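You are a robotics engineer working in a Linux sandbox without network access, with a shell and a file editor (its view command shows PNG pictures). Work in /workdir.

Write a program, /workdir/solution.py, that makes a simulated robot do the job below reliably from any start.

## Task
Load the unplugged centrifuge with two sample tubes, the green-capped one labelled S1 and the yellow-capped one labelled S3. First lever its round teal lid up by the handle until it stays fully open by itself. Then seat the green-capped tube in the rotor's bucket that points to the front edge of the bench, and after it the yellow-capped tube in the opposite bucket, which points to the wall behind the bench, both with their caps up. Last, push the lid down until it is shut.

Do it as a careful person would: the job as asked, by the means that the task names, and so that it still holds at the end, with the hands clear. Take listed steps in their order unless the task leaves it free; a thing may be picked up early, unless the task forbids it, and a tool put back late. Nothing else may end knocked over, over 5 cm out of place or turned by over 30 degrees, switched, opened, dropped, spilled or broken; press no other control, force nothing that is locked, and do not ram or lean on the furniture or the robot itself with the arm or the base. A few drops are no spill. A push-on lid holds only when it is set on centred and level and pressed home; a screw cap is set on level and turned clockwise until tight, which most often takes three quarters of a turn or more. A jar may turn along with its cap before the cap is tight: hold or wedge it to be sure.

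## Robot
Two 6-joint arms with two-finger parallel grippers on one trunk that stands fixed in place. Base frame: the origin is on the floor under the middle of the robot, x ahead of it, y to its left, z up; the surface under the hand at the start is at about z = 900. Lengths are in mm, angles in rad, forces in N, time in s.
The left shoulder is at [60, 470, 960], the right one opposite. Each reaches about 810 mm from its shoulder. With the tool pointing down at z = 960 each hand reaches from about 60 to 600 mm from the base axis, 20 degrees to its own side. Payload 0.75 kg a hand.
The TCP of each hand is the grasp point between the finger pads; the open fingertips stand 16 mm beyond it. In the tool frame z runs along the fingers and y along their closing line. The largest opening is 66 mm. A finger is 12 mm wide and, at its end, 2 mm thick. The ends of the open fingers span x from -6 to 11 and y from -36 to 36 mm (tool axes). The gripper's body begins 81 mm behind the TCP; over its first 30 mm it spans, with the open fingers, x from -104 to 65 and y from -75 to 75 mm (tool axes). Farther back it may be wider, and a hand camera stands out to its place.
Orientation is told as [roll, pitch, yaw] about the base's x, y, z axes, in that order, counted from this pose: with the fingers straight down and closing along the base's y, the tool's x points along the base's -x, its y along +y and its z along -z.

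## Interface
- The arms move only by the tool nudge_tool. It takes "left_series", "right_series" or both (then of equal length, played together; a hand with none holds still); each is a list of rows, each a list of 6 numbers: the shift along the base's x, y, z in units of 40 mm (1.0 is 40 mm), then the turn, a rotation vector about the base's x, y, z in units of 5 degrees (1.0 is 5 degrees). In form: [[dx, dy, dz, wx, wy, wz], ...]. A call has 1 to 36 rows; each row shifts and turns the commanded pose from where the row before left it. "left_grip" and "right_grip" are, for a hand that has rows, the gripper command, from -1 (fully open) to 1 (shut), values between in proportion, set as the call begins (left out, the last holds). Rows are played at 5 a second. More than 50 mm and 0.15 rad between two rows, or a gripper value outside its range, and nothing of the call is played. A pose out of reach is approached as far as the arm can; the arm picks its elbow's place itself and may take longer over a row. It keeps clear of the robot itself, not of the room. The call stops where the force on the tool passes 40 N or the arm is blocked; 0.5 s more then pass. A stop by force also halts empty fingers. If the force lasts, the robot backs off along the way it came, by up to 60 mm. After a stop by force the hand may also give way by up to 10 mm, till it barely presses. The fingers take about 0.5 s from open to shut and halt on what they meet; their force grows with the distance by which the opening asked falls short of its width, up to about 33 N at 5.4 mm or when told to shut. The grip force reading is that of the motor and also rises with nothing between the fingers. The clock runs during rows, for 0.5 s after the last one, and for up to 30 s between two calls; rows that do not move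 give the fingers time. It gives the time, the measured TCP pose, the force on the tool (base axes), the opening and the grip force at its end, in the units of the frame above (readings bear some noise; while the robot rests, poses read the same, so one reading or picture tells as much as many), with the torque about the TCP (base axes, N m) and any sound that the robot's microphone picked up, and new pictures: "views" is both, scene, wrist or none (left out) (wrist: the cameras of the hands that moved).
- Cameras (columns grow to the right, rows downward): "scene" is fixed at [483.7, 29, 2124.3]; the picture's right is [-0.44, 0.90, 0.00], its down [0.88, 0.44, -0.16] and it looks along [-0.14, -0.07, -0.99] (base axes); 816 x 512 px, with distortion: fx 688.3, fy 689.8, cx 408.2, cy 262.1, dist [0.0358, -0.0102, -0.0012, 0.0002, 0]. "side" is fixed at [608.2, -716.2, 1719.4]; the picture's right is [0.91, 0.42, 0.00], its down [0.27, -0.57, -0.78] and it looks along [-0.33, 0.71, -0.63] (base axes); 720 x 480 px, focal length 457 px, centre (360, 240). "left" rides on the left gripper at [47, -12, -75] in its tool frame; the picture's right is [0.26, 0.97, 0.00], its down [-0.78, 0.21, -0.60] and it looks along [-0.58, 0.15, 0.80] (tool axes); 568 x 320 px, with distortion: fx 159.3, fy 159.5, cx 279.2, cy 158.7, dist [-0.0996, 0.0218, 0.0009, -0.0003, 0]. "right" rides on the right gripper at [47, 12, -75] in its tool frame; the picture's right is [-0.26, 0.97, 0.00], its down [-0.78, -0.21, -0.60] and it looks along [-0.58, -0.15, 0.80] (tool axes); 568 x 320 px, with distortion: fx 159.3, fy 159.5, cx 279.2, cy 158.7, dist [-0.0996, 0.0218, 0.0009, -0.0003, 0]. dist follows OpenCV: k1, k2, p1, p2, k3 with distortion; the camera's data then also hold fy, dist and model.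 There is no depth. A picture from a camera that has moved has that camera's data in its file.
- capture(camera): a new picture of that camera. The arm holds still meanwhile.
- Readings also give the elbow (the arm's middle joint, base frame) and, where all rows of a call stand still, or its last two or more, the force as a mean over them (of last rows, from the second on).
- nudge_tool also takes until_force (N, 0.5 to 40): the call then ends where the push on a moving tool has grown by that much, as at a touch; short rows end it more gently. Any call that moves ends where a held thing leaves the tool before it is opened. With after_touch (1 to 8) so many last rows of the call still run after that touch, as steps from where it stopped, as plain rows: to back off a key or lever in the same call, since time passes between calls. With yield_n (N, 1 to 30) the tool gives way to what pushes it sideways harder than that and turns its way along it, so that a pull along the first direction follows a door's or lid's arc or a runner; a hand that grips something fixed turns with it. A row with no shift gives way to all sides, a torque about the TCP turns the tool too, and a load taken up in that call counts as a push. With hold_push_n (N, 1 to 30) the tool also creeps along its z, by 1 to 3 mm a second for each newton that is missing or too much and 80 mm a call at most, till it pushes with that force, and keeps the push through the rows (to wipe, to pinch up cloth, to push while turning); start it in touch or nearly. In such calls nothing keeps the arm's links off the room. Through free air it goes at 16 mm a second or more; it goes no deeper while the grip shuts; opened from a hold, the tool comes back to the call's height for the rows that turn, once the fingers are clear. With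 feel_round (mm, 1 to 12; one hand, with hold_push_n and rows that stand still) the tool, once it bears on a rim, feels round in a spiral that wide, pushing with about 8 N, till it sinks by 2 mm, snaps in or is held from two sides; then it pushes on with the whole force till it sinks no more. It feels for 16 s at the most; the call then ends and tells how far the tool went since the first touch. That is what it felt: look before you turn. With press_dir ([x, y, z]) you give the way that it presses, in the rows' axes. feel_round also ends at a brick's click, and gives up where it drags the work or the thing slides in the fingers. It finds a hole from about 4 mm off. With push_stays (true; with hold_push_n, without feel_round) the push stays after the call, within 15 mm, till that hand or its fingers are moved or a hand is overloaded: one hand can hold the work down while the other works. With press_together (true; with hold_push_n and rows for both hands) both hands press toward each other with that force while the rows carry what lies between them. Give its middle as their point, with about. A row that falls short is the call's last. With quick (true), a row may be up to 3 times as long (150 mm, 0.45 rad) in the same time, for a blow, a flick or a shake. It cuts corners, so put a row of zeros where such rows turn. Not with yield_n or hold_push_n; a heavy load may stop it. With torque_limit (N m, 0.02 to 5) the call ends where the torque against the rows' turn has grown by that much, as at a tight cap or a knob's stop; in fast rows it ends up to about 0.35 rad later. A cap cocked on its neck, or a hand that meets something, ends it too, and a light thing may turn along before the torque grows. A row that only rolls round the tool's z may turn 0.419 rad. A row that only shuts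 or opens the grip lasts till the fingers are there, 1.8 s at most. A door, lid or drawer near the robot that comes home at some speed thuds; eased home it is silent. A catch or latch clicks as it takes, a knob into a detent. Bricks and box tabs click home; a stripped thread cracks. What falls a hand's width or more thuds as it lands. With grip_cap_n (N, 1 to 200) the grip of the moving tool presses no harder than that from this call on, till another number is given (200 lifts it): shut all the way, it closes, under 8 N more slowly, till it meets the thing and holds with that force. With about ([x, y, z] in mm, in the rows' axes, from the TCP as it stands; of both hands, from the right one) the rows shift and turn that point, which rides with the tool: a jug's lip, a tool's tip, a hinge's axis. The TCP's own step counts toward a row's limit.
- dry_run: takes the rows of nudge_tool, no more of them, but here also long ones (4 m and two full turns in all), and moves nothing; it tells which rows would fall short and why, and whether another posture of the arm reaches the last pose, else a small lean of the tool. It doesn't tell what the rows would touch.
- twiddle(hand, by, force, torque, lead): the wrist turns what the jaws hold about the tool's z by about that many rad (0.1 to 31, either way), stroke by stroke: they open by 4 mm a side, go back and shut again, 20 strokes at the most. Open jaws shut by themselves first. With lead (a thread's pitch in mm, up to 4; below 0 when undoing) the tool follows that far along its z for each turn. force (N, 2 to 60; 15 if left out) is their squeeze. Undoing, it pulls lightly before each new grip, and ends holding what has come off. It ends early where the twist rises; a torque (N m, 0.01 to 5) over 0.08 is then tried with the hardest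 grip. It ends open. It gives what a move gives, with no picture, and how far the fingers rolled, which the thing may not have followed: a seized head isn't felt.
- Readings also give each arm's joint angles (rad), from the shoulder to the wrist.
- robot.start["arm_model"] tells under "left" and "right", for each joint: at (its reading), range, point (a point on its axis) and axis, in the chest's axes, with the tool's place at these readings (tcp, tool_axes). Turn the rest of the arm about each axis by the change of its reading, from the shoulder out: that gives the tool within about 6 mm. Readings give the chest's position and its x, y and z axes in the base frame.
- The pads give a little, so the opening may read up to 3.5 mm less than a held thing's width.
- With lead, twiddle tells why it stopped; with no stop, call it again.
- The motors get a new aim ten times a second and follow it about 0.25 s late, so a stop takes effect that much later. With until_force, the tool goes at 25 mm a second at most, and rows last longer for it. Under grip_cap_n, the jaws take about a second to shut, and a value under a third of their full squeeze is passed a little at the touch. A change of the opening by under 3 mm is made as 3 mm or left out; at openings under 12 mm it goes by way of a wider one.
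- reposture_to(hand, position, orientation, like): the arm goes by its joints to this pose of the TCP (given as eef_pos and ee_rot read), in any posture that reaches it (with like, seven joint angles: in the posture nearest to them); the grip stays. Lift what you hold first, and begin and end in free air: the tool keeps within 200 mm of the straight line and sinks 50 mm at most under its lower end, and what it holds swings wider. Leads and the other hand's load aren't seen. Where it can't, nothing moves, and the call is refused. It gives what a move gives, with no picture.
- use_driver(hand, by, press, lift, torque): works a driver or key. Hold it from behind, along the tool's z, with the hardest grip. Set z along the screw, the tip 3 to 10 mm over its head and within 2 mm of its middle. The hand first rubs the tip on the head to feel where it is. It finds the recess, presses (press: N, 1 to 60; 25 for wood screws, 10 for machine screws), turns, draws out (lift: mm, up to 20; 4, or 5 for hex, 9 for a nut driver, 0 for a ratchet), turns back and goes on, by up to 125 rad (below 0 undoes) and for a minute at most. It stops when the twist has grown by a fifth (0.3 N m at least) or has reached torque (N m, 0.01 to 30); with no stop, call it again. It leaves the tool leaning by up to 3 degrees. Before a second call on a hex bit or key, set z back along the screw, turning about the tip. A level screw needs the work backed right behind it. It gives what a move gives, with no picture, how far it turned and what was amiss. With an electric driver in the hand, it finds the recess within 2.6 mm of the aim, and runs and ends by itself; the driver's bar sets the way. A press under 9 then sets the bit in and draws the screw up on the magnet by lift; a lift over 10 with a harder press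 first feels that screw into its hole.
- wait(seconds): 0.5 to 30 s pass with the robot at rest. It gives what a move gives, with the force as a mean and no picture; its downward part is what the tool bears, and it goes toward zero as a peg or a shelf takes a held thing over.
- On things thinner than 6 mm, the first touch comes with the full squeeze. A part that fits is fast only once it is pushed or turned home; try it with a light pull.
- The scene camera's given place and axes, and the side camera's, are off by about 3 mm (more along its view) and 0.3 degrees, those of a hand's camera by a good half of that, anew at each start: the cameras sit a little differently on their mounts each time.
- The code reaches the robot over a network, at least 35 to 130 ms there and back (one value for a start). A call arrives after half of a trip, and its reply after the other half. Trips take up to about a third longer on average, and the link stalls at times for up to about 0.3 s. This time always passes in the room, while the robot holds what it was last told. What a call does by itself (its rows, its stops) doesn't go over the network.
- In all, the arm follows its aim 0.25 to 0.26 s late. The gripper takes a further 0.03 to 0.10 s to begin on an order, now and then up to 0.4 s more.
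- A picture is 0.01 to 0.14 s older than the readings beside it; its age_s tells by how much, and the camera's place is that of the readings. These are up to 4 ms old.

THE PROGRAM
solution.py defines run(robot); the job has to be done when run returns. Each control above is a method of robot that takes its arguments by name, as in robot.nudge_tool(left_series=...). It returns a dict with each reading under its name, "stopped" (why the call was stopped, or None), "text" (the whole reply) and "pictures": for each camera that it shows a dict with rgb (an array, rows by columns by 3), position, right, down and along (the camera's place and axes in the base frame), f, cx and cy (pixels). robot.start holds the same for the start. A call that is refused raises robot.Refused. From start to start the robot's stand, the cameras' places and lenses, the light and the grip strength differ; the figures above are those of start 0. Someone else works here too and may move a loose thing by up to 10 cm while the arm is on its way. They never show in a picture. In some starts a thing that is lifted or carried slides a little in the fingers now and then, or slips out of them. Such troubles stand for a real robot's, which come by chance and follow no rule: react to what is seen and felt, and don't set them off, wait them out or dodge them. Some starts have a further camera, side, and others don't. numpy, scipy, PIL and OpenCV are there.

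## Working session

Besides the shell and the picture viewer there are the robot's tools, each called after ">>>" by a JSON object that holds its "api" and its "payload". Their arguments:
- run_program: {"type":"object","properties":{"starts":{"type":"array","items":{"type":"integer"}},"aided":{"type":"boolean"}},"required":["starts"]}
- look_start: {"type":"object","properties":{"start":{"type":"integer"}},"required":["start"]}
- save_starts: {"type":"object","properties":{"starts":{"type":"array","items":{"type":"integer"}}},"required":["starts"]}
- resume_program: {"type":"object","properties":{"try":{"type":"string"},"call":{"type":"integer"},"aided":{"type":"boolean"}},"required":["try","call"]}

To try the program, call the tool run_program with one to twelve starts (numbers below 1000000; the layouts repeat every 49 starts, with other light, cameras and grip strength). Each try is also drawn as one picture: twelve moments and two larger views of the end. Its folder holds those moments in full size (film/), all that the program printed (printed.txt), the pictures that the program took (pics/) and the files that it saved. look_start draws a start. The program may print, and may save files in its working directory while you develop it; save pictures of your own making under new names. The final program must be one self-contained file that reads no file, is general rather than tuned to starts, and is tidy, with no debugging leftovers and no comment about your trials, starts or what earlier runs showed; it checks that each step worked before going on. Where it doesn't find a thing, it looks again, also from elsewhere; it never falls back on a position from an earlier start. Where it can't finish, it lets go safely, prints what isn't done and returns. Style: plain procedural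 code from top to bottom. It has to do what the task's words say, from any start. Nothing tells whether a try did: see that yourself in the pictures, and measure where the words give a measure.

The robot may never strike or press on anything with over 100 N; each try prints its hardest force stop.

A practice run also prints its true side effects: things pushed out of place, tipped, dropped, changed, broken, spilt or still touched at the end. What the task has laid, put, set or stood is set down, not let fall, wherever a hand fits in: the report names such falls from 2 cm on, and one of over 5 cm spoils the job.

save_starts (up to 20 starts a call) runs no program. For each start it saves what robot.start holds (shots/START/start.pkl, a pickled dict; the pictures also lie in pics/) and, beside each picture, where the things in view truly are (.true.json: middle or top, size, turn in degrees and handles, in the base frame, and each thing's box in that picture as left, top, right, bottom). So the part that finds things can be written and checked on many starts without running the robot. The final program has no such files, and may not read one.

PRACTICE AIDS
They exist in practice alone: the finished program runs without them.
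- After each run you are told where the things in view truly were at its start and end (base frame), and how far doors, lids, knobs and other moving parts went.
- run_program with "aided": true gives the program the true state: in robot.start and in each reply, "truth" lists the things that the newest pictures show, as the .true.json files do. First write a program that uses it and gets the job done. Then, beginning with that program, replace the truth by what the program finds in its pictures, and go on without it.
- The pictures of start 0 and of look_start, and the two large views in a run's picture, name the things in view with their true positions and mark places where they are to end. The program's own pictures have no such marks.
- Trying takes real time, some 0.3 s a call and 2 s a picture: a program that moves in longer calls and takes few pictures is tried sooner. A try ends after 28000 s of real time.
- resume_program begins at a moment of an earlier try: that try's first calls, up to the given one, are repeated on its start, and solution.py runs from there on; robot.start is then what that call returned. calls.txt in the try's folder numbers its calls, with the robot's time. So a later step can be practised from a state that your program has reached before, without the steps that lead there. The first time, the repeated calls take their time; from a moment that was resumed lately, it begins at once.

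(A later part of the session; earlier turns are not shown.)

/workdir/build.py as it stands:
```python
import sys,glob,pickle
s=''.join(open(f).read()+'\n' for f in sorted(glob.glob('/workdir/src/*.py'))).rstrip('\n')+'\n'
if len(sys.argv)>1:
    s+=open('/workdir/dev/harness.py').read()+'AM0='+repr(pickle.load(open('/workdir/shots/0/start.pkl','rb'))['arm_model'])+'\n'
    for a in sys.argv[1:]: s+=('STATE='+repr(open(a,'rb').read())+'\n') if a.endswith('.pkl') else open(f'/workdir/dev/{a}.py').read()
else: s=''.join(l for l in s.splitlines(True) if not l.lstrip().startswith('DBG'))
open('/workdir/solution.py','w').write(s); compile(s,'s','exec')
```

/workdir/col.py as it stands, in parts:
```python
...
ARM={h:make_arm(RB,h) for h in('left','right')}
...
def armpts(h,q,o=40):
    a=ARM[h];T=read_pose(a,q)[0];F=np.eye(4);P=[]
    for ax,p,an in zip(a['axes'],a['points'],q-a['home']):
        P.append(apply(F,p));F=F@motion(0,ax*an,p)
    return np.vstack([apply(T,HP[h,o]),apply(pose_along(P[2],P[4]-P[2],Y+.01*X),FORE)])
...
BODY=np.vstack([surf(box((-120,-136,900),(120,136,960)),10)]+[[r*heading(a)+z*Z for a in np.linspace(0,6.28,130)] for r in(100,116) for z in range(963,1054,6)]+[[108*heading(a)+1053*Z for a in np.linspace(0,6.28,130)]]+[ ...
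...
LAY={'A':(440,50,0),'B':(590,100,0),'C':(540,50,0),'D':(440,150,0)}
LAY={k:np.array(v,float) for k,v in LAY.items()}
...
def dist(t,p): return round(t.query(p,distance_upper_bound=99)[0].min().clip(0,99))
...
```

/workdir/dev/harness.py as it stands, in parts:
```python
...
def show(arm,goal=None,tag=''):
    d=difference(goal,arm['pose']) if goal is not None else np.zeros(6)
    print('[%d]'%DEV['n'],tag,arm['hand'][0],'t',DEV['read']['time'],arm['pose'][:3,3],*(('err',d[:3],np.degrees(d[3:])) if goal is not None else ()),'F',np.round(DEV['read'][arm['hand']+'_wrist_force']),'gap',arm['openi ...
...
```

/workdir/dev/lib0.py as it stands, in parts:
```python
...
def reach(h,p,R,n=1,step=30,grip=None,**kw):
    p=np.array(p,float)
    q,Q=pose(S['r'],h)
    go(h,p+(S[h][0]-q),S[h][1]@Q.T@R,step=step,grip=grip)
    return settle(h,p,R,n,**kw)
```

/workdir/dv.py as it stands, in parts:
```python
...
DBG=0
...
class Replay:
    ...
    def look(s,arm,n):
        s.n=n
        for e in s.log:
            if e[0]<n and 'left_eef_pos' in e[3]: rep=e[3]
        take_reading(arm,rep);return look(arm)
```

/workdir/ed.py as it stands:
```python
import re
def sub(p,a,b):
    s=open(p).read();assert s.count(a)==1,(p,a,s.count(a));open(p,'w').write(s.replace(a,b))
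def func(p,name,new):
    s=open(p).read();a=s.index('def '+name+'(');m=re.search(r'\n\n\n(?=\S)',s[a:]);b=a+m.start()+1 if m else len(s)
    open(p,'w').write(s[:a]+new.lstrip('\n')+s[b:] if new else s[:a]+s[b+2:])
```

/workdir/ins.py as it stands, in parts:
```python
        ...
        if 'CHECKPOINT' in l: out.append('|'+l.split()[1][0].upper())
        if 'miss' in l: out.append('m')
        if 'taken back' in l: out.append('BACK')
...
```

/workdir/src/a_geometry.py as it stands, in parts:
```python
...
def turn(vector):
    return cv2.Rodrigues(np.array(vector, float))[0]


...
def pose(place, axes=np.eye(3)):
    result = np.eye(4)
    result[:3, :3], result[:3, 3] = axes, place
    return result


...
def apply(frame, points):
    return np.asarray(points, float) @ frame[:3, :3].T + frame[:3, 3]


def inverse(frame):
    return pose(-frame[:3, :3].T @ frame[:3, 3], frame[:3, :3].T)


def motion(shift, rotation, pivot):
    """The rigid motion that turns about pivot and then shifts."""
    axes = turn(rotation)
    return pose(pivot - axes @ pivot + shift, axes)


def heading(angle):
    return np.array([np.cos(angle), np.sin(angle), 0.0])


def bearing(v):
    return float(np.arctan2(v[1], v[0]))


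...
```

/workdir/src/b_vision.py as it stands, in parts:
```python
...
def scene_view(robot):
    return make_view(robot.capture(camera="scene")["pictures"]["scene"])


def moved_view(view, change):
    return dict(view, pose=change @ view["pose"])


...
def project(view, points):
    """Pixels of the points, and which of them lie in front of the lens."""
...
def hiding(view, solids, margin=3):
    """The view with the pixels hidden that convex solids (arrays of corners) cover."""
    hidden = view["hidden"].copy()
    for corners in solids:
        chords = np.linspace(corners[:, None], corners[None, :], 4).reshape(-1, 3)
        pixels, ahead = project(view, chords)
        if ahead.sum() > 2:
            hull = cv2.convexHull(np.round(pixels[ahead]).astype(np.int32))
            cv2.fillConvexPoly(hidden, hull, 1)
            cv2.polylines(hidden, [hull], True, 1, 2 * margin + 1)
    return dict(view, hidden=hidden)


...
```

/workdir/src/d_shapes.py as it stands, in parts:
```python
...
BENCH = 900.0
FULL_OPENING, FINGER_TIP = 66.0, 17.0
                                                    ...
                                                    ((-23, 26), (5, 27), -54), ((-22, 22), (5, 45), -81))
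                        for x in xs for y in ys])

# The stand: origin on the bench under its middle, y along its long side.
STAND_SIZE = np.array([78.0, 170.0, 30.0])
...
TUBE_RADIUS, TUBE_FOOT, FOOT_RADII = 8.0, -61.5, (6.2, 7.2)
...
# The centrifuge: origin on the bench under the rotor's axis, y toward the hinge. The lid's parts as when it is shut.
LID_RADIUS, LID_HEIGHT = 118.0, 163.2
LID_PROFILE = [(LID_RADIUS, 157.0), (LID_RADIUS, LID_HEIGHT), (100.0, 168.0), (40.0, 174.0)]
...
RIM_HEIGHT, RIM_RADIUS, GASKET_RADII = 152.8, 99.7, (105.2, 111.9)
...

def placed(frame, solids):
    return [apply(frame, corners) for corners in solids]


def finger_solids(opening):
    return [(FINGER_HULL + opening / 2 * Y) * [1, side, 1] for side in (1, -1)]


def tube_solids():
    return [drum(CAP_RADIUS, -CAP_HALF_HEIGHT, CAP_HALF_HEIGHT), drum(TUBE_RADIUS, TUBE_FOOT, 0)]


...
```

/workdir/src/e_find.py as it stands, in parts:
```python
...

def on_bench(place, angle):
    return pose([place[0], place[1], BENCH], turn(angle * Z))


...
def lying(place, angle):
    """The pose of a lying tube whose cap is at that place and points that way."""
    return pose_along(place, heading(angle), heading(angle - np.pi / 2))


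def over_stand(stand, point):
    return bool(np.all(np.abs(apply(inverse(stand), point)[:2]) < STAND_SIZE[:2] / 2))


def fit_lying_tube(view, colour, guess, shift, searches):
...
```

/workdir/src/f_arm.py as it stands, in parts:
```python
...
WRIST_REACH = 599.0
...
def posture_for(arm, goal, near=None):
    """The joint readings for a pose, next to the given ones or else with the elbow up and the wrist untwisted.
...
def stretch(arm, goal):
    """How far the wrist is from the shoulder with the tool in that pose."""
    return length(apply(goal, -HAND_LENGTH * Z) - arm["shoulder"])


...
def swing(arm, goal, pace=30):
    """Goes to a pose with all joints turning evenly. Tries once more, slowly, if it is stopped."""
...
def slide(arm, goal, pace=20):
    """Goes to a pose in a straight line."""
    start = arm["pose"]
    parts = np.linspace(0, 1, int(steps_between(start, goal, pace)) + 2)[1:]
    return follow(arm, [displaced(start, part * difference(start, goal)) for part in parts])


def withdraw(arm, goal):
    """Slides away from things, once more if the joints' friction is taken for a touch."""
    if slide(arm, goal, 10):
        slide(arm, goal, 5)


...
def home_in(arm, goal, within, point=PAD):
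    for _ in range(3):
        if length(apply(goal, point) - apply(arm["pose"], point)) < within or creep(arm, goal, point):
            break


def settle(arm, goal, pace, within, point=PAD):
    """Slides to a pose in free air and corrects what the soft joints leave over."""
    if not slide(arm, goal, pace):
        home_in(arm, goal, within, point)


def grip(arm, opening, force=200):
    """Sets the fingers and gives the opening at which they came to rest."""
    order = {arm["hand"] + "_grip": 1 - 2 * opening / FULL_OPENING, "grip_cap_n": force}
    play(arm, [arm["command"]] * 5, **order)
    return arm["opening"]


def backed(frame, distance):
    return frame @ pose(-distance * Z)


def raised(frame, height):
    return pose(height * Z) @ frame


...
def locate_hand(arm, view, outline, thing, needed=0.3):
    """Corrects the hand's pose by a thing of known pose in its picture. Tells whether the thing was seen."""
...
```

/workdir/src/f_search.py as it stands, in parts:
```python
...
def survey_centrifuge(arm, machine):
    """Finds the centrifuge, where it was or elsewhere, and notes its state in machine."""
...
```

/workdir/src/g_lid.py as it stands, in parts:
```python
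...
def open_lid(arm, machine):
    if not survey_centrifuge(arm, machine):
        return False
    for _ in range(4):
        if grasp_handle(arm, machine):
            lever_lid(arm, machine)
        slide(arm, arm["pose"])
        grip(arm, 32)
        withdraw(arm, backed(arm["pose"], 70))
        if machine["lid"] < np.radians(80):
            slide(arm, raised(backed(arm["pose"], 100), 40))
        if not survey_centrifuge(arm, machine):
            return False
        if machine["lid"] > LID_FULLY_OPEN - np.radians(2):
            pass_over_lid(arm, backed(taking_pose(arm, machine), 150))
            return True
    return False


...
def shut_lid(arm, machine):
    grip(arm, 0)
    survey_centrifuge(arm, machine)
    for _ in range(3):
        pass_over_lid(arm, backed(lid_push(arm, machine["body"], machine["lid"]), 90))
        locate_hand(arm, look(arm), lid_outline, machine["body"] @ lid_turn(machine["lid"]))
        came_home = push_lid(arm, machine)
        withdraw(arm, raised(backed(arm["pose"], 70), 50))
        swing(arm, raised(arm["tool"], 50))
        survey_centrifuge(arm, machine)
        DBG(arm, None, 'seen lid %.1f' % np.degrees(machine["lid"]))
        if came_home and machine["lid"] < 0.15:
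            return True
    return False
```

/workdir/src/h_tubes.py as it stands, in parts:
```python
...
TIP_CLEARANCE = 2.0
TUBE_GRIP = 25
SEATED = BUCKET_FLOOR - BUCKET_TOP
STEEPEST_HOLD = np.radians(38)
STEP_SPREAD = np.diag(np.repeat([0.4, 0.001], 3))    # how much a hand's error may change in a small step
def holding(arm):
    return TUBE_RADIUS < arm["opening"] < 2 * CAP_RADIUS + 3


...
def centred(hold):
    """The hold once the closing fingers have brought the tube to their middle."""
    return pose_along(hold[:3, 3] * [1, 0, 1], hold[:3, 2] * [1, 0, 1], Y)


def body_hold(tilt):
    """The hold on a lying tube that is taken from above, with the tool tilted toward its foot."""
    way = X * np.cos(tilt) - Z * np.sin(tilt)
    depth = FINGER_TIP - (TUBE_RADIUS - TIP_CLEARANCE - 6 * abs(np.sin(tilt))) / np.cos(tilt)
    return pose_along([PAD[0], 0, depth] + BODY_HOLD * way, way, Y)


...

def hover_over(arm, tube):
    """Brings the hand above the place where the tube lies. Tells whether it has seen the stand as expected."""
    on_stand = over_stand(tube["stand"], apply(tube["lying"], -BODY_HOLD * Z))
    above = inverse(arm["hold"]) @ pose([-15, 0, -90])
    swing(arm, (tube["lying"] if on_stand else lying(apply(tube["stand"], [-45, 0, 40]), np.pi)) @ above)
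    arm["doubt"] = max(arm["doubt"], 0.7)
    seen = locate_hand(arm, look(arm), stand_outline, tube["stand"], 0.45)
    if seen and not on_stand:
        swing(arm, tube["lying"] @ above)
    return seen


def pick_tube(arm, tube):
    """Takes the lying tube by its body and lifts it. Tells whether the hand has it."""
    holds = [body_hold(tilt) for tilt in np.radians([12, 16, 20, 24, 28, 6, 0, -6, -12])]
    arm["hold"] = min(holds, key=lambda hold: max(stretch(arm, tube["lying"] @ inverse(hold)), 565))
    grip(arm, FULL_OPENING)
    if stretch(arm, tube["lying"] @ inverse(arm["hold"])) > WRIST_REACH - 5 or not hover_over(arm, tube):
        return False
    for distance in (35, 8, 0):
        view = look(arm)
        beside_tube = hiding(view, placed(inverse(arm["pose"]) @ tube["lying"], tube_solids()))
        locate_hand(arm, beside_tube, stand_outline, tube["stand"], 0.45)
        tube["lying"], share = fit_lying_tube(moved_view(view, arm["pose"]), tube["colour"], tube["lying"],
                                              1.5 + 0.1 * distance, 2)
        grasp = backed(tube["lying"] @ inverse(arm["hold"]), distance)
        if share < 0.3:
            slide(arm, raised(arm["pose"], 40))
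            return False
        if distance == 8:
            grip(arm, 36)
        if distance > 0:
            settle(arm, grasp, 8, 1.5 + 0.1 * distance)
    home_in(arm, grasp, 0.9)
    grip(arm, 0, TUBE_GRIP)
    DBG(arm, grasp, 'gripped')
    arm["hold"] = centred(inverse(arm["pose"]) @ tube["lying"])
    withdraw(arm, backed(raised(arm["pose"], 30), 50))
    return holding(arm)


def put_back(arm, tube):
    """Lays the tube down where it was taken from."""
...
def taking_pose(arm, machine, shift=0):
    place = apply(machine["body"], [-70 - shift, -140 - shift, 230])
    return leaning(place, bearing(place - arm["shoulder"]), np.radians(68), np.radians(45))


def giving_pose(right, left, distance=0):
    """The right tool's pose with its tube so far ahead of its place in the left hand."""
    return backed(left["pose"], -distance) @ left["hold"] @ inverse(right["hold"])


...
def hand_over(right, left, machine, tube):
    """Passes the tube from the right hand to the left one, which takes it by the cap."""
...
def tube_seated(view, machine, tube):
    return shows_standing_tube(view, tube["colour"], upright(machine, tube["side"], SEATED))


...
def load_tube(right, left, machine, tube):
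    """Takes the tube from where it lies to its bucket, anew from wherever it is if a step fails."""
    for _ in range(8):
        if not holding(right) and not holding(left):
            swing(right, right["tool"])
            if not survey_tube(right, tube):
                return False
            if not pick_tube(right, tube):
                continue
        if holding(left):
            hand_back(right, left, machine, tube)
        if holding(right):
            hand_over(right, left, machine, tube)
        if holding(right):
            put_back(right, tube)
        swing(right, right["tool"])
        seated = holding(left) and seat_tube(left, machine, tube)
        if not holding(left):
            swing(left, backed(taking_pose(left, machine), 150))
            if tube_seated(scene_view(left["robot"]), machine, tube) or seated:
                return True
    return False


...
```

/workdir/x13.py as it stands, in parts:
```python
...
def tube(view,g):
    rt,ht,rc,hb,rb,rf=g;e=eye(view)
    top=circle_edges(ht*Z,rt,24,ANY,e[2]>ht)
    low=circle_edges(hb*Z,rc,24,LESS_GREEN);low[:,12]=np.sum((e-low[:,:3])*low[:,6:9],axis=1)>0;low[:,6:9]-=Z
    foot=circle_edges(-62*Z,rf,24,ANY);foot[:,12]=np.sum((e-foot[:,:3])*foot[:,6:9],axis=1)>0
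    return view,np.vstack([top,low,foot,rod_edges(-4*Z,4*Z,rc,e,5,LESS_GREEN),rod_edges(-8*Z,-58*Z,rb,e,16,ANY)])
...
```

```bash
cd /workdir && python - <<'E'
from ed import *
H='src/h_tubes.py';D='src/d_shapes.py'
sub(D,'''                        for x in xs for y in ys])
''','''                        for x in xs for y in ys])
HAND_CORNERS = np.array([[-104, 0, -81], [65, 0, -81], [0, -75, -81], [0, 75, -81]])
''')
sub(D,'''LID_RADIUS, LID_HEIGHT =''','''BASE_SIZE = np.array([240.0, 272.0, 60.0])
LID_RADIUS, LID_HEIGHT =''')
sub(H,'def hover_over(arm, tube):','''def has_room(tool, machine, stand):
    """Whether the half open hand in that pose keeps off the centrifuge and the stand."""
    hand = apply(tool, np.vstack(finger_solids(36) + [HAND_CORNERS]))
    x, y, z = np.abs(apply(inverse(machine["body"]), hand)).T - 8
    in_base = (x < BASE_SIZE[0] / 2) & (y < BASE_SIZE[1] / 2) & (z < BASE_SIZE[2])
    in_drum = (np.hypot(x, y) < LID_RADIUS) & (z < RIM_HEIGHT)
    in_stand = [over_stand(stand, point) and point[2] < BENCH + STAND_SIZE[2] for point in hand]
    return not np.any(in_base | in_drum | in_stand)


def picking_hold(arm, machine, tube):
    """The hold on the lying tube that the arm reaches most easily, or None if it reaches none."""
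    holds = [body_hold(tilt) for tilt in np.radians([12, 16, 20, 24, 28, 6, 0, -6, -12])]
    grasps = [(tube["lying"] @ inverse(hold), hold) for hold in holds]
    efforts = [(max(stretch(arm, tool), 565), hold) for tool, hold in grasps if has_room(tool, machine, tube["stand"])]
    return min(efforts + [(WRIST_REACH - 5, None)], key=lambda entry: entry[0])[1]


def hover_over(arm, tube):''')
sub(H,'def pick_tube(arm, tube):','def pick_tube(arm, machine, tube):')
sub(H,'''    holds = [body_hold(tilt) for tilt in np.radians([12, 16, 20, 24, 28, 6, 0, -6, -12])]
    arm["hold"] = min(holds, key=lambda hold: max(stretch(arm, tube["lying"] @ inverse(hold)), 565))
    grip(arm, FULL_OPENING)
    if stretch(arm, tube["lying"] @ inverse(arm["hold"])) > WRIST_REACH - 5 or not hover_over(arm, tube):
''','''    arm["hold"] = picking_hold(arm, machine, tube)
    grip(arm, FULL_OPENING)
    if arm["hold"] is None or not hover_over(arm, tube):
''')
sub(H,'if not pick_tube(right, tube):','if not pick_tube(right, machine, tube):')
sub(H,'''        if not holding(left):
            swing(left, backed(taking_pose(left, machine), 150))
            if tube_seated(scene_view(left["robot"]), machine, tube) or seated:
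                return True
''','''        swing(left, waiting_pose(left, machine))
        if not survey_centrifuge(left, machine):
            return seated
        if seated or not holding(left) and tube_seated(scene_view(left["robot"]), machine, tube):
            return True
''')
sub(H,'def giving_pose(','''def waiting_pose(arm, machine):
    return backed(taking_pose(arm, machine), 150)


def giving_pose(''')
sub('src/g_lid.py','backed(taking_pose(arm, machine), 150)','waiting_pose(arm, machine)')
sub('src/g_lid.py','''    grip(arm, 0)
    survey_centrifuge(arm, machine)
''','''    grip(arm, 0)
''')
E
grep -h "fit\[" runs/030_*/printed.txt | awk '{n=0; s=$0; sub(/.*sup [0-9]+ \[/,"",s); n=split(s,a," "); if (a[n]=="]") n--; if (n==5 && $5>90) print $3}' | sort -n | head -12 | tr '\n' ' '; cat dev/p8.py | head -20; for s in 1000 123456 5001; do grep CHECK runs/030_start$s/printed.txt | tr '\n' ' '; done
```

```text
0.57 0.57 0.59 0.59 0.59 0.59 0.60 0.60 0.60 0.61 0.61 0.62 VERB=False
def main(robot):
    global HANDLE_SLOPES
    HANDLE_SLOPES=([0,25,45,100],[42,19,6,-7])
    L=make_arm(robot,'left');M={};survey_centrifuge(L,M);B=M['body']
    print('grasp',grasp_handle(L,M));L['sag']=JOINT_SAG.copy()
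    def la(): return lid_angle(B,apply(L['pose'],HANDLE_DEPTH*Z),HANDLE)
    def tang(a): return (B@lid_turn(a))[:3,:3]@unit(np.cross(HANDLE-HINGE,X))
    def rep(tag,a1,st):
        F=np.array(DEV['read']['left_wrist_force']);T=np.array(DEV['read']['left_wrist_torque']);r=unit(apply(L['pose'],-200*Z)-L['shoulder']);s=unit(np.cross(Z,r))
        print(tag,'aim %.1f lid %.1f'%(np.degrees(a1),np.degrees(la())),'out %.0f up %.0f side %.0f T %.1f'%(F@r,F@np.cross(r,s),F@s,T@s),'lag',np.round(1000*(posture_read_as(L,L['command'],L['joints'])-L['joints']-JOINT_SAG))[[0,1,2,4]].astype(int).tolist(),L['joints'][[1,2,4]].round(2).tolist(),'STOP' if st else '')
    rep('held',0,0)
    for a1 in np.arange(.04,.5,.04):
        A=(a1-.02,a1)
        st=follow(L,[handle_grasp(L,B,a) for a in A],[6*tang(a) for a in A]);rep('',a1,st)
        print('        bar',apply(inverse(B@lid_turn(la()))@L['pose'],HANDLE_DEPTH*Z)-HANDLE_HOLD,np.degrees(difference(handle_grasp(L,B,a1),L['pose'])[3:]),L['joints'][3].round(2),L['opening'],DEV['read']['left_wrist_torque'],[t['now'] for t in robot.capture(camera='scene')['truth'] if t['name']=='centrifuge lid'])
        if st: break
    robot.capture(camera='left')
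    slide(L,L['pose']);grip(L,32);slide(L,backed(L['pose'],70))
CHECKPOINT green 28 CHECKPOINT yellow 95 CHECKPOINT shut 158 CHECKPOINT green 32 CHECKPOINT yellow 93 CHECKPOINT shut 152 CHECKPOINT green 28 CHECKPOINT yellow 88 CHECKPOINT shut 143 
```

```bash
cd /workdir && cat > dev/chaos.py <<'E'
# forced slips and moves, to exercise the recovery
CH={}
_play=play
def play(arm,aims,**o):
    if not o and CH.get('hand')==arm['hand'] and holding(arm) and arm.get('hold') is not None:
        if CH['rows']<len(aims):
            _play(arm,aims[:CH['rows']+1]);CH['hand']=None;show(arm,None,'CHAOS drop')
            grip(arm,24);grip(arm,0,TUBE_GRIP);arm['command']=arm['read'];return 'slipped'
        CH['rows']-=len(aims)
    return _play(arm,aims,**o)
_survey=survey_tube
def survey_tube(arm,tube,*a):
    r=_survey(arm,tube,*a)
    if r:
        print('CHAOS survey',tube['lying'][:3,3],round(np.degrees(bearing(tube['lying'][:3,2]))))
        for k in CH.pop('move',[]): tube[k]=pose(CH['by'])@tube[k]
    return r
_load=load_tube
def load_tube(right,left,machine,tube):
    rng=np.random.default_rng(int(abs(right['robot'].start['pictures']['scene']['position'][0])*1000)+tube['side'])
    u=rng.uniform();CH.clear()
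    if u<0.7: CH.update(hand='right',rows=int(rng.integers(2,26)))
    else: CH.update(move=['lying']+['stand']*int(u<0.85),by=heading(rng.uniform(0,6.28))*rng.uniform(20,100))
    print('CHAOS',CH);return _load(right,left,machine,tube)
E
python build.py chaos; sed -i "s/        if 'miss' in l/        if 'CHAOS' in l: out.append('{'+re.sub(r' F \\\\[.*|array|CHAOS |[{}\\\\x27]','',' '.join(l.split()))+'}')\n        if 'miss' in l/" ins.py; grep -n CHAOS ins.py
```

```text
13:        if 'CHAOS' in l: out.append('{'+re.sub(r' F \[.*|array|CHAOS |[{}\x27]','',' '.join(l.split()))+'}')
```

>>> {"api": "run_program", "payload": {"starts": [0,1,2,4,5,7]}}

```text
start 0: the program ran to its end; ended at 357 s after 187 calls; force stops 0; side effects: none; picture: runs/031_start0/film.png
truly, at the start (base frame, mm): centrifuge lid middle [440.0, 51.0, 1063.0], turned to -0.0 degrees (shut 0.0, open 100.0); sample tube middle [422.0, -200.0, 938.0], turned -90.0 degrees; left centrifuge bucket top [385.0, 50.0, 980.0], turned 0.0 degrees; sample tube middle [422.0, -320.0, 938.0], turned -90.0 degrees; notebook cover middle [390.0, 500.0, 912.0], turned to -0.0 degrees (shut 0.0, open 175.0); notebook middle [390.0, 500.0, 905.0], turned -90.0 degrees; tube cap middle [393.0, -320.0, 938.0], turned -90.0 degrees; bench centrifuge cord middle [457.0, 328.0, 911.0]; tube stand middle [440.0, -260.0, 915.0], turned -90.0 degrees; marker pen middle [550.0, 500.0, 909.0], turned -90.0 degrees; tube cap middle [393.0, -200.0, 938.0], turned -90.0 degrees
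truly, at the end (base frame, mm): centrifuge lid middle [440.0, 51.0, 1063.0], turned to -0.0 degrees (shut 0.0, open 100.0); sample tube middle [385.0, 49.0, 1012.0], turned -109.0 degrees; left centrifuge bucket top [385.0, 49.0, 980.0], turned 1.0 degrees; sample tube middle [495.0, 51.0, 1012.0], turned -95.0 degrees; notebook cover middle [390.0, 500.0, 912.0], turned to -0.0 degrees (shut 0.0, open 175.0); notebook middle [390.0, 500.0, 905.0], turned -90.0 degrees; tube stand middle [440.0, -260.0, 915.0], turned -90.0 degrees; bench centrifuge cord middle [457.0, 328.0, 911.0]; marker pen middle [550.0, 500.0, 909.0], turned -90.0 degrees
truly, parts that move: centrifuge lid turns from 0 (shut) to 100 (open) degrees: -0 at the start, -0 to 100 on the way, -0 at the end; notebook cover turns from 0 (shut) to 175 (open) degrees: -0 at the start, -0 to -0 on the way, -0 at the end; centrifuge rotor turns from 0 (shut) to 360 (open) degrees: -0 at the start, -0.1 to 1 on the way, 1 at the end; centrifuge start button slides from 0 (shut) to 3 (open) mm: -0 at the start, -0 to -0 on the way, -0 at the end; centrifuge stop button slides from 0 (shut) to 3 (open) mm: -0 at the start, -0 to -0 on the way, -0 at the end; centrifuge mains switch turns from -12 (shut) to 12 (open) degrees: -12 at the start, -12 to -12 on the way, -12 at the end; lid lock bolt slides from 0 (shut) to 20 (open) mm: -0 at the start, -0 to -0 on the way, -0 at the end

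start 1: the program ran to its end; ended at 251 s after 141 calls; force stops 0; side effects: tube was dropped, not set down; picture: runs/031_start1/film.png
truly, at the start (base frame, mm): centrifuge lid middle [590.0, 101.0, 1063.0], turned to -0.0 degrees (shut 0.0, open 100.0); sample tube middle [572.0, -150.0, 938.0], turned -90.0 degrees; sample tube middle [572.0, -270.0, 938.0], turned -90.0 degrees; notebook cover middle [540.0, 550.0, 912.0], turned to -0.0 degrees (shut 0.0, open 175.0); notebook middle [540.0, 550.0, 905.0], turned -90.0 degrees; tube cap middle [543.0, -270.0, 938.0], turned -90.0 degrees; bench centrifuge cord middle [607.0, 378.0, 911.0]
truly, at the end (base frame, mm): centrifuge lid middle [590.0, 263.0, 1187.0], turned to 100.0 degrees (shut 0.0, open 100.0); sample tube middle [534.0, 101.0, 1012.0], turned -130.0 degrees; left centrifuge bucket top [535.0, 100.0, 980.0], turned 0.0 degrees; sample tube middle [579.0, -90.0, 909.0], turned -6.0 degrees; right centrifuge bucket top [645.0, 100.0, 980.0], turned 0.0 degrees; tube cap middle [534.0, 101.0, 1042.0], turned -130.0 degrees; centrifuge rotor middle [590.0, 100.0, 994.0], turned to -0.1 degrees (shut 0.0, open 360.0); bench centrifuge middle [590.0, 102.0, 976.0], turned 0.0 degrees; centrifuge start button middle [620.0, -32.0, 942.0], slid to -0.0 (shut 0.0, open 3.0); tube cap middle [583.0, -61.0, 909.0], turned -6.0 degrees; centrifuge stop button middle [648.0, -32.0, 942.0], slid to -0.0 (shut 0.0, open 3.0); centrifuge mains switch middle [685.0, -34.0, 941.0], turned to -12.0 degrees (shut -12.0, open 12.0); tube stand middle [589.0, -210.0, 915.0], turned -90.0 degrees
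truly, parts that move: centrifuge lid turns from 0 (shut) to 100 (open) degrees: -0 at the start, -0 to 100 on the way, 100 at the end; notebook cover turns from 0 (shut) to 175 (open) degrees: -0 at the start, -0 to -0 on the way, -0 at the end; centrifuge rotor turns from 0 (shut) to 360 (open) degrees: -0 at the start, -0.1 to 0.1 on the way, -0.1 at the end; centrifuge start button slides from 0 (shut) to 3 (open) mm: -0 at the start, -0 to -0 on the way, -0 at the end; centrifuge stop button slides from 0 (shut) to 3 (open) mm: -0 at the start, -0 to -0 on the way, -0 at the end; centrifuge mains switch turns from -12 (shut) to 12 (open) degrees: -12 at the start, -12 to -12 on the way, -12 at the end

start 2: the program ran to its end; ended at 145 s after 81 calls; force stops 0; side effects: none; picture: runs/031_start2/film.png
truly, at the start (base frame, mm): centrifuge lid middle [540.0, 51.0, 1063.0], turned to -0.0 degrees (shut 0.0, open 100.0); sample tube middle [522.0, -200.0, 938.0], turned -90.0 degrees; sample tube middle [522.0, -320.0, 938.0], turned -90.0 degrees; notebook cover middle [490.0, 500.0, 912.0], turned to -0.0 degrees (shut 0.0, open 175.0); notebook middle [490.0, 500.0, 905.0], turned -90.0 degrees; tube cap middle [493.0, -320.0, 938.0], turned -90.0 degrees; bench centrifuge cord middle [557.0, 328.0, 911.0]; tube cap middle [493.0, -200.0, 938.0], turned -90.0 degrees; tube stand middle [540.0, -260.0, 915.0], turned -90.0 degrees; marker pen middle [650.0, 500.0, 909.0], turned -90.0 degrees
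truly, at the end (base frame, mm): centrifuge lid middle [540.0, 213.0, 1187.0], turned to 100.0 degrees (shut 0.0, open 100.0); sample tube middle [616.0, -129.0, 909.0], turned -170.0 degrees; left centrifuge bucket top [485.0, 50.0, 980.0], turned 0.0 degrees; sample tube middle [522.0, -322.0, 938.0], turned -90.0 degrees; right centrifuge bucket top [595.0, 50.0, 980.0], turned 0.0 degrees; centrifuge rotor middle [540.0, 50.0, 994.0], turned to 0.0 degrees (shut 0.0, open 360.0); bench centrifuge middle [540.0, 52.0, 976.0], turned 0.0 degrees; centrifuge start button middle [570.0, -82.0, 942.0], slid to -0.0 (shut 0.0, open 3.0); centrifuge stop button middle [598.0, -82.0, 942.0], slid to -0.0 (shut 0.0, open 3.0); tube cap middle [493.0, -322.0, 938.0], turned -90.0 degrees; centrifuge mains switch middle [635.0, -84.0, 941.0], turned to -12.0 degrees (shut -12.0, open 12.0); tube cap middle [621.0, -158.0, 909.0], turned -170.0 degrees; tube stand middle [540.0, -260.0, 915.0], turned -90.0 degrees; bench centrifuge cord middle [557.0, 328.0, 911.0]
truly, parts that move: centrifuge lid turns from 0 (shut) to 100 (open) degrees: -0 at the start, -0 to 100 on the way, 100 at the end; notebook cover turns from 0 (shut) to 175 (open) degrees: -0 at the start, -0 to -0 on the way, -0 at the end; centrifuge rotor turns from 0 (shut) to 360 (open) degrees: -0 at the start, -0 to -0 on the way, 0 at the end; centrifuge start button slides from 0 (shut) to 3 (open) mm: -0 at the start, -0 to -0 on the way, -0 at the end; centrifuge stop button slides from 0 (shut) to 3 (open) mm: -0 at the start, -0 to -0 on the way, -0 at the end; centrifuge mains switch turns from -12 (shut) to 12 (open) degrees: -12 at the start, -12 to -12 on the way, -12 at the end; lid lock bolt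 slides from 0 (shut) to 20 (open) mm: -0 at the start, -0 to -0 on the way, -0 at the end

start 4: the program ran to its end; ended at 345 s after 186 calls; force stops 0; side effects: none; picture: runs/031_start4/film.png
truly, at the start (base frame, mm): centrifuge lid middle [440.0, 151.0, 1063.0], turned to -0.0 degrees (shut 0.0, open 100.0); sample tube middle [422.0, -100.0, 938.0], turned -90.0 degrees; sample tube middle [422.0, -220.0, 938.0], turned -90.0 degrees; notebook cover middle [390.0, 600.0, 912.0], turned to -0.0 degrees (shut 0.0, open 175.0); bench centrifuge cord middle [457.0, 428.0, 911.0]; notebook middle [390.0, 600.0, 905.0], turned -90.0 degrees; tube cap middle [393.0, -220.0, 938.0], turned -90.0 degrees; marker pen middle [550.0, 600.0, 909.0], turned -90.0 degrees; centrifuge rotor middle [440.0, 150.0, 994.0], turned to -0.0 degrees (shut 0.0, open 360.0); bench centrifuge middle [440.0, 152.0, 976.0], turned 0.0 degrees; gas manifold middle [622.0, -615.0, 994.0], turned -90.0 degrees; tube stand middle [440.0, -160.0, 915.0], turned -90.0 degrees; vial head middle [669.0, -583.0, 998.0], turned -90.0 degrees; vial head middle [661.0, -646.0, 1000.0], turned -90.0 degrees; tube cap middle [393.0, -100.0, 938.0], turned -90.0 degrees
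truly, at the end (base frame, mm): centrifuge lid middle [440.0, 151.0, 1063.0], turned to -0.0 degrees (shut 0.0, open 100.0); sample tube middle [385.0, 153.0, 1012.0], turned -127.0 degrees; sample tube middle [496.0, 147.0, 1012.0], turned -122.0 degrees; notebook cover middle [390.0, 600.0, 912.0], turned to -0.0 degrees (shut 0.0, open 175.0); bench centrifuge cord middle [457.0, 428.0, 911.0]; notebook middle [390.0, 600.0, 905.0], turned -90.0 degrees; tube cap middle [385.0, 153.0, 1042.0], turned -127.0 degrees; marker pen middle [550.0, 600.0, 909.0], turned -90.0 degrees; centrifuge rotor middle [440.0, 150.0, 994.0], turned to -2.2 degrees (shut 0.0, open 360.0); tube cap middle [496.0, 147.0, 1042.0], turned -122.0 degrees; gas manifold middle [622.0, -615.0, 994.0], turned -90.0 degrees; tube stand middle [440.0, -160.0, 915.0], turned -90.0 degrees; vial head middle [669.0, -583.0, 998.0], turned -90.0 degrees; bench centrifuge middle [440.0, 152.0, 976.0], turned 0.0 degrees; vial head middle [661.0, -646.0, 1000.0], turned -90.0 degrees
truly, parts that move: centrifuge lid turns from 0 (shut) to 100 (open) degrees: -0 at the start, -0 to 99.8 on the way, -0 at the end; notebook cover turns from 0 (shut) to 175 (open) degrees: -0 at the start, -0 to -0 on the way, -0 at the end; centrifuge rotor turns from 0 (shut) to 360 (open) degrees: -0 at the start, -2.3 to 0.1 on the way, -2.2 at the end; centrifuge start button slides from 0 (shut) to 3 (open) mm: -0 at the start, -0 to -0 on the way, -0 at the end; centrifuge stop button slides from 0 (shut) to 3 (open) mm: -0 at the start, -0 to -0 on the way, -0 at the end; centrifuge mains switch turns from -12 (shut) to 12 (open) degrees: -12 at the start, -12 to -12 on the way, -12 at the end; lid lock bolt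 slides from 0 (shut) to 20 (open) mm: -0 at the start, -0 to -0 on the way, -0 at the end

start 5: the program ran to its end; ended at 200 s after 114 calls; force stops 10, the hardest at 40 N; side effects: tube was dropped, not set down; picture: runs/031_start5/film.png
truly, at the start (base frame, mm): centrifuge lid middle [540.0, 51.0, 1063.0], turned to -0.0 degrees (shut 0.0, open 100.0); sample tube middle [522.0, -200.0, 938.0], turned -90.0 degrees; sample tube middle [522.0, -320.0, 938.0], turned -90.0 degrees; notebook cover middle [490.0, 500.0, 912.0], turned to -0.0 degrees (shut 0.0, open 175.0); notebook middle [490.0, 500.0, 905.0], turned -90.0 degrees; tube cap middle [493.0, -320.0, 938.0], turned -90.0 degrees; bench centrifuge cord middle [557.0, 328.0, 911.0]; tube cap middle [493.0, -200.0, 938.0], turned -90.0 degrees; tube stand middle [540.0, -260.0, 915.0], turned -90.0 degrees; marker pen middle [650.0, 500.0, 909.0], turned -90.0 degrees
truly, at the end (base frame, mm): centrifuge lid middle [540.0, 213.0, 1187.0], turned to 100.0 degrees (shut 0.0, open 100.0); sample tube middle [549.0, -153.0, 909.0], turned -84.0 degrees; left centrifuge bucket top [485.0, 50.0, 980.0], turned 0.0 degrees; sample tube middle [532.0, -313.0, 938.0], turned -92.0 degrees; right centrifuge bucket top [595.0, 50.0, 980.0], turned 0.0 degrees; centrifuge rotor middle [540.0, 50.0, 994.0], turned to -0.0 degrees (shut 0.0, open 360.0); bench centrifuge middle [540.0, 52.0, 976.0], turned 0.0 degrees; tube cap middle [502.0, -312.0, 938.0], turned -92.0 degrees; tube cap middle [520.0, -155.0, 909.0], turned -84.0 degrees; centrifuge mains switch middle [635.0, -84.0, 941.0], turned to -12.0 degrees (shut -12.0, open 12.0); tube stand middle [552.0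, -252.0, 915.0], turned -92.0 degrees
truly, parts that move: centrifuge lid turns from 0 (shut) to 100 (open) degrees: -0 at the start, -0 to 100 on the way, 100 at the end; notebook cover turns from 0 (shut) to 175 (open) degrees: -0 at the start, -0 to -0 on the way, -0 at the end; centrifuge rotor turns from 0 (shut) to 360 (open) degrees: -0 at the start, -0 to -0 on the way, -0 at the end; centrifuge mains switch turns from -12 (shut) to 12 (open) degrees: -12 at the start, -12 to -12 on the way, -12 at the end; centrifuge start button slides from 0 (shut) to 3 (open) mm: -0 at the start, -0 to -0 on the way, -0 at the end; lid lock bolt slides from 0 (shut) to 20 (open) mm: -0 at the start, -0 to -0 on the way, -0 at the end; centrifuge stop button slides from 0 (shut) to 3 (open) mm: -0 at the start, -0 to -0 on the way, -0 at the end

start 7: the program ran to its end; ended at 533 s after 293 calls; force stops 0; side effects: none; picture: runs/031_start7/film.png
truly, at the start (base frame, mm): centrifuge lid middle [440.0, 151.0, 1063.0], turned to -0.0 degrees (shut 0.0, open 100.0); sample tube middle [422.0, -100.0, 938.0], turned -90.0 degrees; sample tube middle [422.0, -220.0, 938.0], turned -90.0 degrees; notebook cover middle [390.0, 600.0, 912.0], turned to -0.0 degrees (shut 0.0, open 175.0); bench centrifuge cord middle [457.0, 428.0, 911.0]; notebook middle [390.0, 600.0, 905.0], turned -90.0 degrees; tube cap middle [393.0, -220.0, 938.0], turned -90.0 degrees; marker pen middle [550.0, 600.0, 909.0], turned -90.0 degrees; centrifuge rotor middle [440.0, 150.0, 994.0], turned to -0.0 degrees (shut 0.0, open 360.0); bench centrifuge middle [440.0, 152.0, 976.0], turned 0.0 degrees; gas manifold middle [622.0, -615.0, 994.0], turned -90.0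 degrees; tube stand middle [440.0, -160.0, 915.0], turned -90.0 degrees; vial head middle [669.0, -583.0, 998.0], turned -90.0 degrees; vial head middle [661.0, -646.0, 1000.0], turned -90.0 degrees; tube cap middle [393.0, -100.0, 938.0], turned -90.0 degrees
truly, at the end (base frame, mm): centrifuge lid middle [440.0, 151.0, 1063.0], turned to -0.0 degrees (shut 0.0, open 100.0); sample tube middle [385.0, 148.0, 1012.0], turned -86.0 degrees; sample tube middle [495.0, 152.0, 1012.0], turned -90.0 degrees; notebook cover middle [390.0, 600.0, 912.0], turned to -0.0 degrees (shut 0.0, open 175.0); bench centrifuge cord middle [457.0, 428.0, 911.0]; notebook middle [390.0, 600.0, 905.0], turned -90.0 degrees; tube cap middle [385.0, 148.0, 1042.0], turned -86.0 degrees; tube cap middle [495.0, 152.0, 1042.0], turned -90.0 degrees; centrifuge rotor middle [440.0, 150.0, 994.0], turned to 2.4 degrees (shut 0.0, open 360.0); marker pen middle [550.0, 600.0, 909.0], turned -90.0 degrees; gas manifold middle [622.0, -615.0, 994.0], turned -90.0 degrees; tube stand middle [440.0, -160.0, 915.0], turned -90.0 degrees; bench centrifuge middle [440.0, 152.0, 976.0], turned 0.0 degrees; vial head middle [669.0, -583.0, 998.0], turned -90.0 degrees
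truly, parts that move: centrifuge lid turns from 0 (shut) to 100 (open) degrees: -0 at the start, -0 to 100 on the way, -0 at the end; notebook cover turns from 0 (shut) to 175 (open) degrees: -0 at the start, -0 to -0 on the way, -0 at the end; centrifuge rotor turns from 0 (shut) to 360 (open) degrees: -0 at the start, -2.2 to 2.4 on the way, 2.4 at the end; centrifuge start button slides from 0 (shut) to 3 (open) mm: -0 at the start, -0 to -0 on the way, -0 at the end; centrifuge stop button slides from 0 (shut) to 3 (open) mm: -0 at the start, -0 to -0 on the way, -0 at the end; centrifuge mains switch turns from -12 (shut) to 12 (open) degrees: -12 at the start, -12 to -12 on the way, -12 at the end; lid lock bolt slides from 0 (shut) to 20 (open) mm: -0 at the start, -0 to -0 on the way, -0 at the end
```

```bash
cd /workdir && python ins.py 031
```

```text
0 |G {move: [lying, stand], by: ([-51. , 78.2, 0. ])} {survey [ 389.9 -200.6 938. ] -178} {survey [ 389.8 -200.3 938. ] -179} mm m . -9 -20 -28 S0.5 |Y {hand: right, rows: 6} {survey [ 389.3 -322. 938. ] -179} {[102] drop r t 189.4 [ 423.4 -322.1 1017.7]} {survey [ 352.2 -297.4 908. ] 7} mm m .. . -8 -17 -29 S0.7 |S
1 |G {move: [lying, stand], by: ([-60.3, -37.4, 0. ])} {survey [ 539.7 -151.5 938. ] -177} {survey [ 539.3 -151.1 938. ] 179} mm m .. -6 -16 -31 S0.6 |Y {hand: right, rows: 21} {survey [ 539.4 -273.2 938. ] -172} {[109] drop r t 208.0 [ 563.5 -129.3 1066.1]} S0.4 {survey [579.3 -61.6 908. ] 88} {survey [579.2 -61.6 908. ] 88} {survey [579.7 -61.9 908. ] 83} {survey [579.6 -61.9 908. ] 83} {survey [579.3 -61.5 908. ] 88} {survey [579.3 -61.5 908. ] 88} {survey [579.3 -61.5 908. ] 88} Not done: seat the yellow-capped tube, shut the lid
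2 |G {hand: right, rows: 25} {survey [ 494.2 -204.3 938. ] -178} m {[50] drop r t 101.5 [ 529.8 -154.4 1075.1]} S0.3 {survey [ 622.9 -162.5 908. ] -84} {survey [ 623. -162.4 908. ] -84} {survey [ 622.8 -162.3 908. ] -84} {survey [ 622.9 -162.4 908. ] -84} {survey [ 622.9 -162.4 908. ] -84} {survey [ 622.9 -162.3 908. ] -84} {survey [ 622.9 -162.4 908. ] -84} Not done: seat the green-capped tube, seat the yellow-capped tube, shut the lid
4 |G {move: [lying, stand], by: ([-74.7, -18.6, 0. ])} {survey [ 396.2 -104. 938. ] 179} {survey [ 396.1 -104.1 938. ] 179} HOLDr@55(0.57 2.7mm 1d) mm m . -7 -17 -30 S0.5 |Y {move: [lying], by: ([-72.6, 6.1, 0. ])} {survey [ 395.9 -225.7 938. ] -178} {survey [ 396. -225.6 938. ] -179} mm mm .. . <3.3,-0.3,0.8> .. . -8 -20 -28 S0.7 |S
5 !12 !14 !15 !20 |G {hand: right, rows: 23} {survey [ 488.8 -198. 938. ] -174} m {[51] drop r t 101.2 [ 529. -162.8 1080.5]} S0.4 {survey [ 522.6 -152.3 908. ] -170} !72 !75 !78 {survey [ 522.6 -151.9 908. ] -175} !90 !93 !97 {survey [ 514.8 -153.3 908. ] -175} {survey [ 514.8 -153.2 908. ] -175} {survey [ 514.8 -153.2 908. ] -175} {survey [ 514.9 -153.2 908. ] -175} {survey [ 514.9 -153.1 908. ] -175} Not done: seat the green-capped tube, seat the yellow-capped tube, shut the lid
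7 |G {move: [lying, stand], by: ([67.7, 17.1, 0. ])} {survey [399.9 -99.3 938. ] 180} {survey [400. -99.4 938. ] 179} HOLDr@56(0.62 2.7mm 1d) mm m .. -6 -19 -31 S0.5 |Y {hand: right, rows: 4} {survey [ 399.6 -220.6 938. ] -180} {[110] drop r t 205.9 [ 438. -225.1 994.2]} {survey [ 395.9 -218. 938. ] 179} mm m HOLDl@152(0.68 4.2mm 7d) BACK HOLDr@179(0.61 3.2mm 0d) mm mm HOLDl@201(0.70 3.1mm 8d) BACK mm mm .. <3.3,0.6,0.5> .. -9 -21 -29 S0.7 |S
```

```bash
cd /workdir && python - <<'E'
from ed import *
H='src/h_tubes.py';D='src/d_shapes.py'
func(H,'has_room','''
def has_room(tool, machine, stand):
    """Whether the hand in that pose, a little open, keeps off the centrifuge and the stand."""
    hand = apply(tool, np.vstack([chords(corners, 6) for corners in finger_solids(NARROW_OPENING)] + [HAND_CORNERS]))
    near = apply(inverse(machine["body"]), hand)
    at_drum = (np.hypot(near[:, 0], near[:, 1]) < LID_RADIUS + 5) & (near[:, 2] < RIM_HEIGHT + 5)
    return not np.any(at_drum | in_block(near, BASE_SIZE + 6) | in_block(apply(inverse(stand), hand), STAND_SIZE - 2))
''')
func(H,'picking_hold','''
def plan_pick(arm, machine, tube):
    """Chooses the hold on the lying tube that is easiest to reach. Where room is short, the hand leans aside
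    or takes the tube the wrong way round. Tells whether there is any such hold."""
    holds = [body_hold(tilt) for tilt in np.radians([12, 16, 20, 24, 28, 6, 0, -6, -12])]
    wrong_way_round = [hold @ motion(0, np.pi * X, TUBE_FOOT / 2 * Z) for hold in holds[:-2]]
    for lean in np.radians([0, 8, -8, 16, -16, 24, -24]):
        rolled = tube["lying"] @ pose(0, turn(lean * Z))
        for choices in (holds, wrong_way_round):
            for hold in sorted(choices, key=lambda choice: max(stretch(arm, rolled @ inverse(choice)), 565)):
                tool = rolled @ inverse(hold)
                if stretch(arm, tool) < WRIST_REACH - 5 and has_room(tool, machine, tube["stand"]):
                    arm["hold"], tube["lying"] = hold, rolled
                    return True
    return False


def middle_of_stand(stand):
    """The pose of a tube that lies across the stand's middle, with its cap over the edge."""
    return lying(apply(stand, [-STAND_SIZE[0] / 2 - 8, 0, STAND_SIZE[2] + TUBE_RADIUS]), bearing(-stand[:3, 0]))
''')
sub(H,'lying(apply(tube["stand"], [-45, 0, 40]), np.pi)','middle_of_stand(tube["stand"])')
func(H,'pick_tube','''
def pick_tube(arm, machine, tube):
    """Takes the lying tube by its body and lifts it. Tells whether the hand has it."""
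    grip(arm, FULL_OPENING)
    if not plan_pick(arm, machine, tube) or not hover_over(arm, tube):
        return False
    on_bench = tube["lying"][2, 3] < BENCH + STAND_SIZE[2]
    for distance in (35, 8, 0):
        view = look(arm)
        beside_tube = hiding(view, placed(inverse(arm["pose"]) @ tube["lying"], tube_solids()))
        locate_hand(arm, beside_tube, stand_outline, tube["stand"], 0.45)
        tube["lying"], share = fit_lying_tube(moved_view(view, arm["pose"]), tube["colour"], tube["lying"],
                                              1.5 + 0.1 * distance, 2)
        grasp = backed(tube["lying"] @ inverse(arm["hold"]), distance)
        if share < 0.3:
            slide(arm, raised(arm["pose"], 40))
            return False
        if distance == (35 if on_bench else 8):
            grip(arm, NARROW_OPENING if on_bench else 36)
        if distance > 0:
            settle(arm, grasp, 8, 1.5 + 0.1 * distance)
    home_in(arm, grasp, 0.9)
    grip(arm, 0, TUBE_GRIP)
    DBG(arm, grasp, 'gripped')
    arm["hold"] = centred(inverse(arm["pose"]) @ tube["lying"])
    withdraw(arm, backed(raised(arm["pose"], 30), 100 if on_bench else 50))
    return holding(arm)
'''.replace('on_bench','low'))
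sub(H,'TUBE_GRIP = 25\n','TUBE_GRIP = 25\nNARROW_OPENING = 29\n')
sub(H,'hold[:3, 2] * [1, 0, 1], Y)','hold[:3, 2] * [1, 0, 1], hold[1, 1] * Y)')
sub(H,'''        if holding(right):
            hand_over(right, left, machine, tube)
        if holding(right):
            put_back(right, tube)
        swing''','''        if holding(right) and right["hold"][0, 2] < 0:
            tube["lying"] = middle_of_stand(tube["stand"])
        elif holding(right):
            hand_over(right, left, machine, tube)
        if holding(right):
            put_back(right, tube)
        swing''')
sub(D,'def placed(','''def in_block(points, size):
    """Which points are inside a block of that size that stands on the origin."""
    return np.all(np.abs(points) < size * [0.5, 0.5, 1], axis=-1)


def placed(''')
sub('src/e_find.py','return bool(np.all(np.abs(apply(inverse(stand), point)[:2]) < STAND_SIZE[:2] / 2))','return bool(in_block(apply(inverse(stand), point) * [1, 1, 0], STAND_SIZE))')
sub('src/b_vision.py','''        chords = np.linspace(corners[:, None], corners[None, :], 4).reshape(-1, 3)
        pixels, ahead = project(view, chords)''','''        pixels, ahead = project(view, chords(corners, 4))''')
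sub('src/a_geometry.py','def heading(','''def chords(corners, count):
    """So many points on the line between any two of the corners."""
    return np.linspace(corners[:, None], corners[None, :], count).reshape(-1, 3)


def heading(''')
E
cat > x46.py <<'E'
from col import *
import collections
A=ARM['right'];rng=np.random.default_rng(1)
for k,C in LAY.items():
    M={'body':pose(C+900*Z)};S=pose(C+[0,-310,900]);cnt=collections.Counter();t=time.time();cl=[]
    for y in(60,-60):
        T={'stand':S,'lying':lying(apply(S,[-47,y,38]),np.pi)};print(k,plan_pick(A,M,T),round(np.degrees(np.arcsin(-A['hold'][2,2]))),round(A['hold'][0,2],1),T['lying'][2,0].round(2),end='; ')
    while sum(cnt.values())<120:
        mid=C+[rng.uniform(-140,100),rng.uniform(-225,-140),908];a=rng.uniform(0,6.28);ly=lying(mid+28*heading(a),a);P=apply(ly,np.vstack(tube_solids()))
        if in_block(apply(inverse(S),P),STAND_SIZE).any() or in_block(apply(inverse(M['body']),P),BASE_SIZE).any(): continue
        T={'stand':S,'lying':ly};ok=plan_pick(A,M,T)
        cnt['%d%s'%(round(np.degrees(np.arccos(min(1,T['lying'][2,0])))),'f'*int(A['hold'][0,2]<0)) if ok else 'none']+=1
        if ok: cl.append(dist(cKDTree(BODY+C),armpts('right',posture_for(A,T['lying']@inverse(A['hold'])),16)))
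    print(sorted(cnt.items()),round((time.time()-t)/120,2),sorted(cl)[:12])
E
python x46.py
```

```text
A True 12 1.0 1.0; A True 12 1.0 1.0; [('0', 87), ('0f', 8), ('16', 5), ('16f', 2), ('24f', 1), ('8', 14), ('none', 3)] 0.01 [0, 1, 1, 1, 1, 1, 2, 2, 2, 2, 2, 3]
B True 28 0.9 1.0; B True 12 1.0 1.0; [('0', 49), ('0f', 3), ('16', 9), ('16f', 1), ('24', 4), ('8', 5), ('8f', 5), ('none', 44)] 0.01 [1, 6, 7, 7, 7, 7, 8, 9, 10, 10, 11, 11]
C True 12 1.0 1.0; C True 12 1.0 1.0; [('0', 57), ('0f', 4), ('16', 19), ('16f', 2), ('24', 6), ('24f', 1), ('8', 14), ('8f', 5), ('none', 12)] 0.01 [0, 0, 1, 1, 1, 1, 1, 1, 2, 2, 2, 2]
D True 12 1.0 1.0; D True 12 1.0 1.0; [('0', 63), ('0f', 9), ('16', 9), ('16f', 2), ('24', 4), ('24f', 3), ('8', 18), ('8f', 4), ('none', 8)] 0.01 [1, 1, 1, 1, 2, 2, 2, 2, 3, 4, 4, 5]
```

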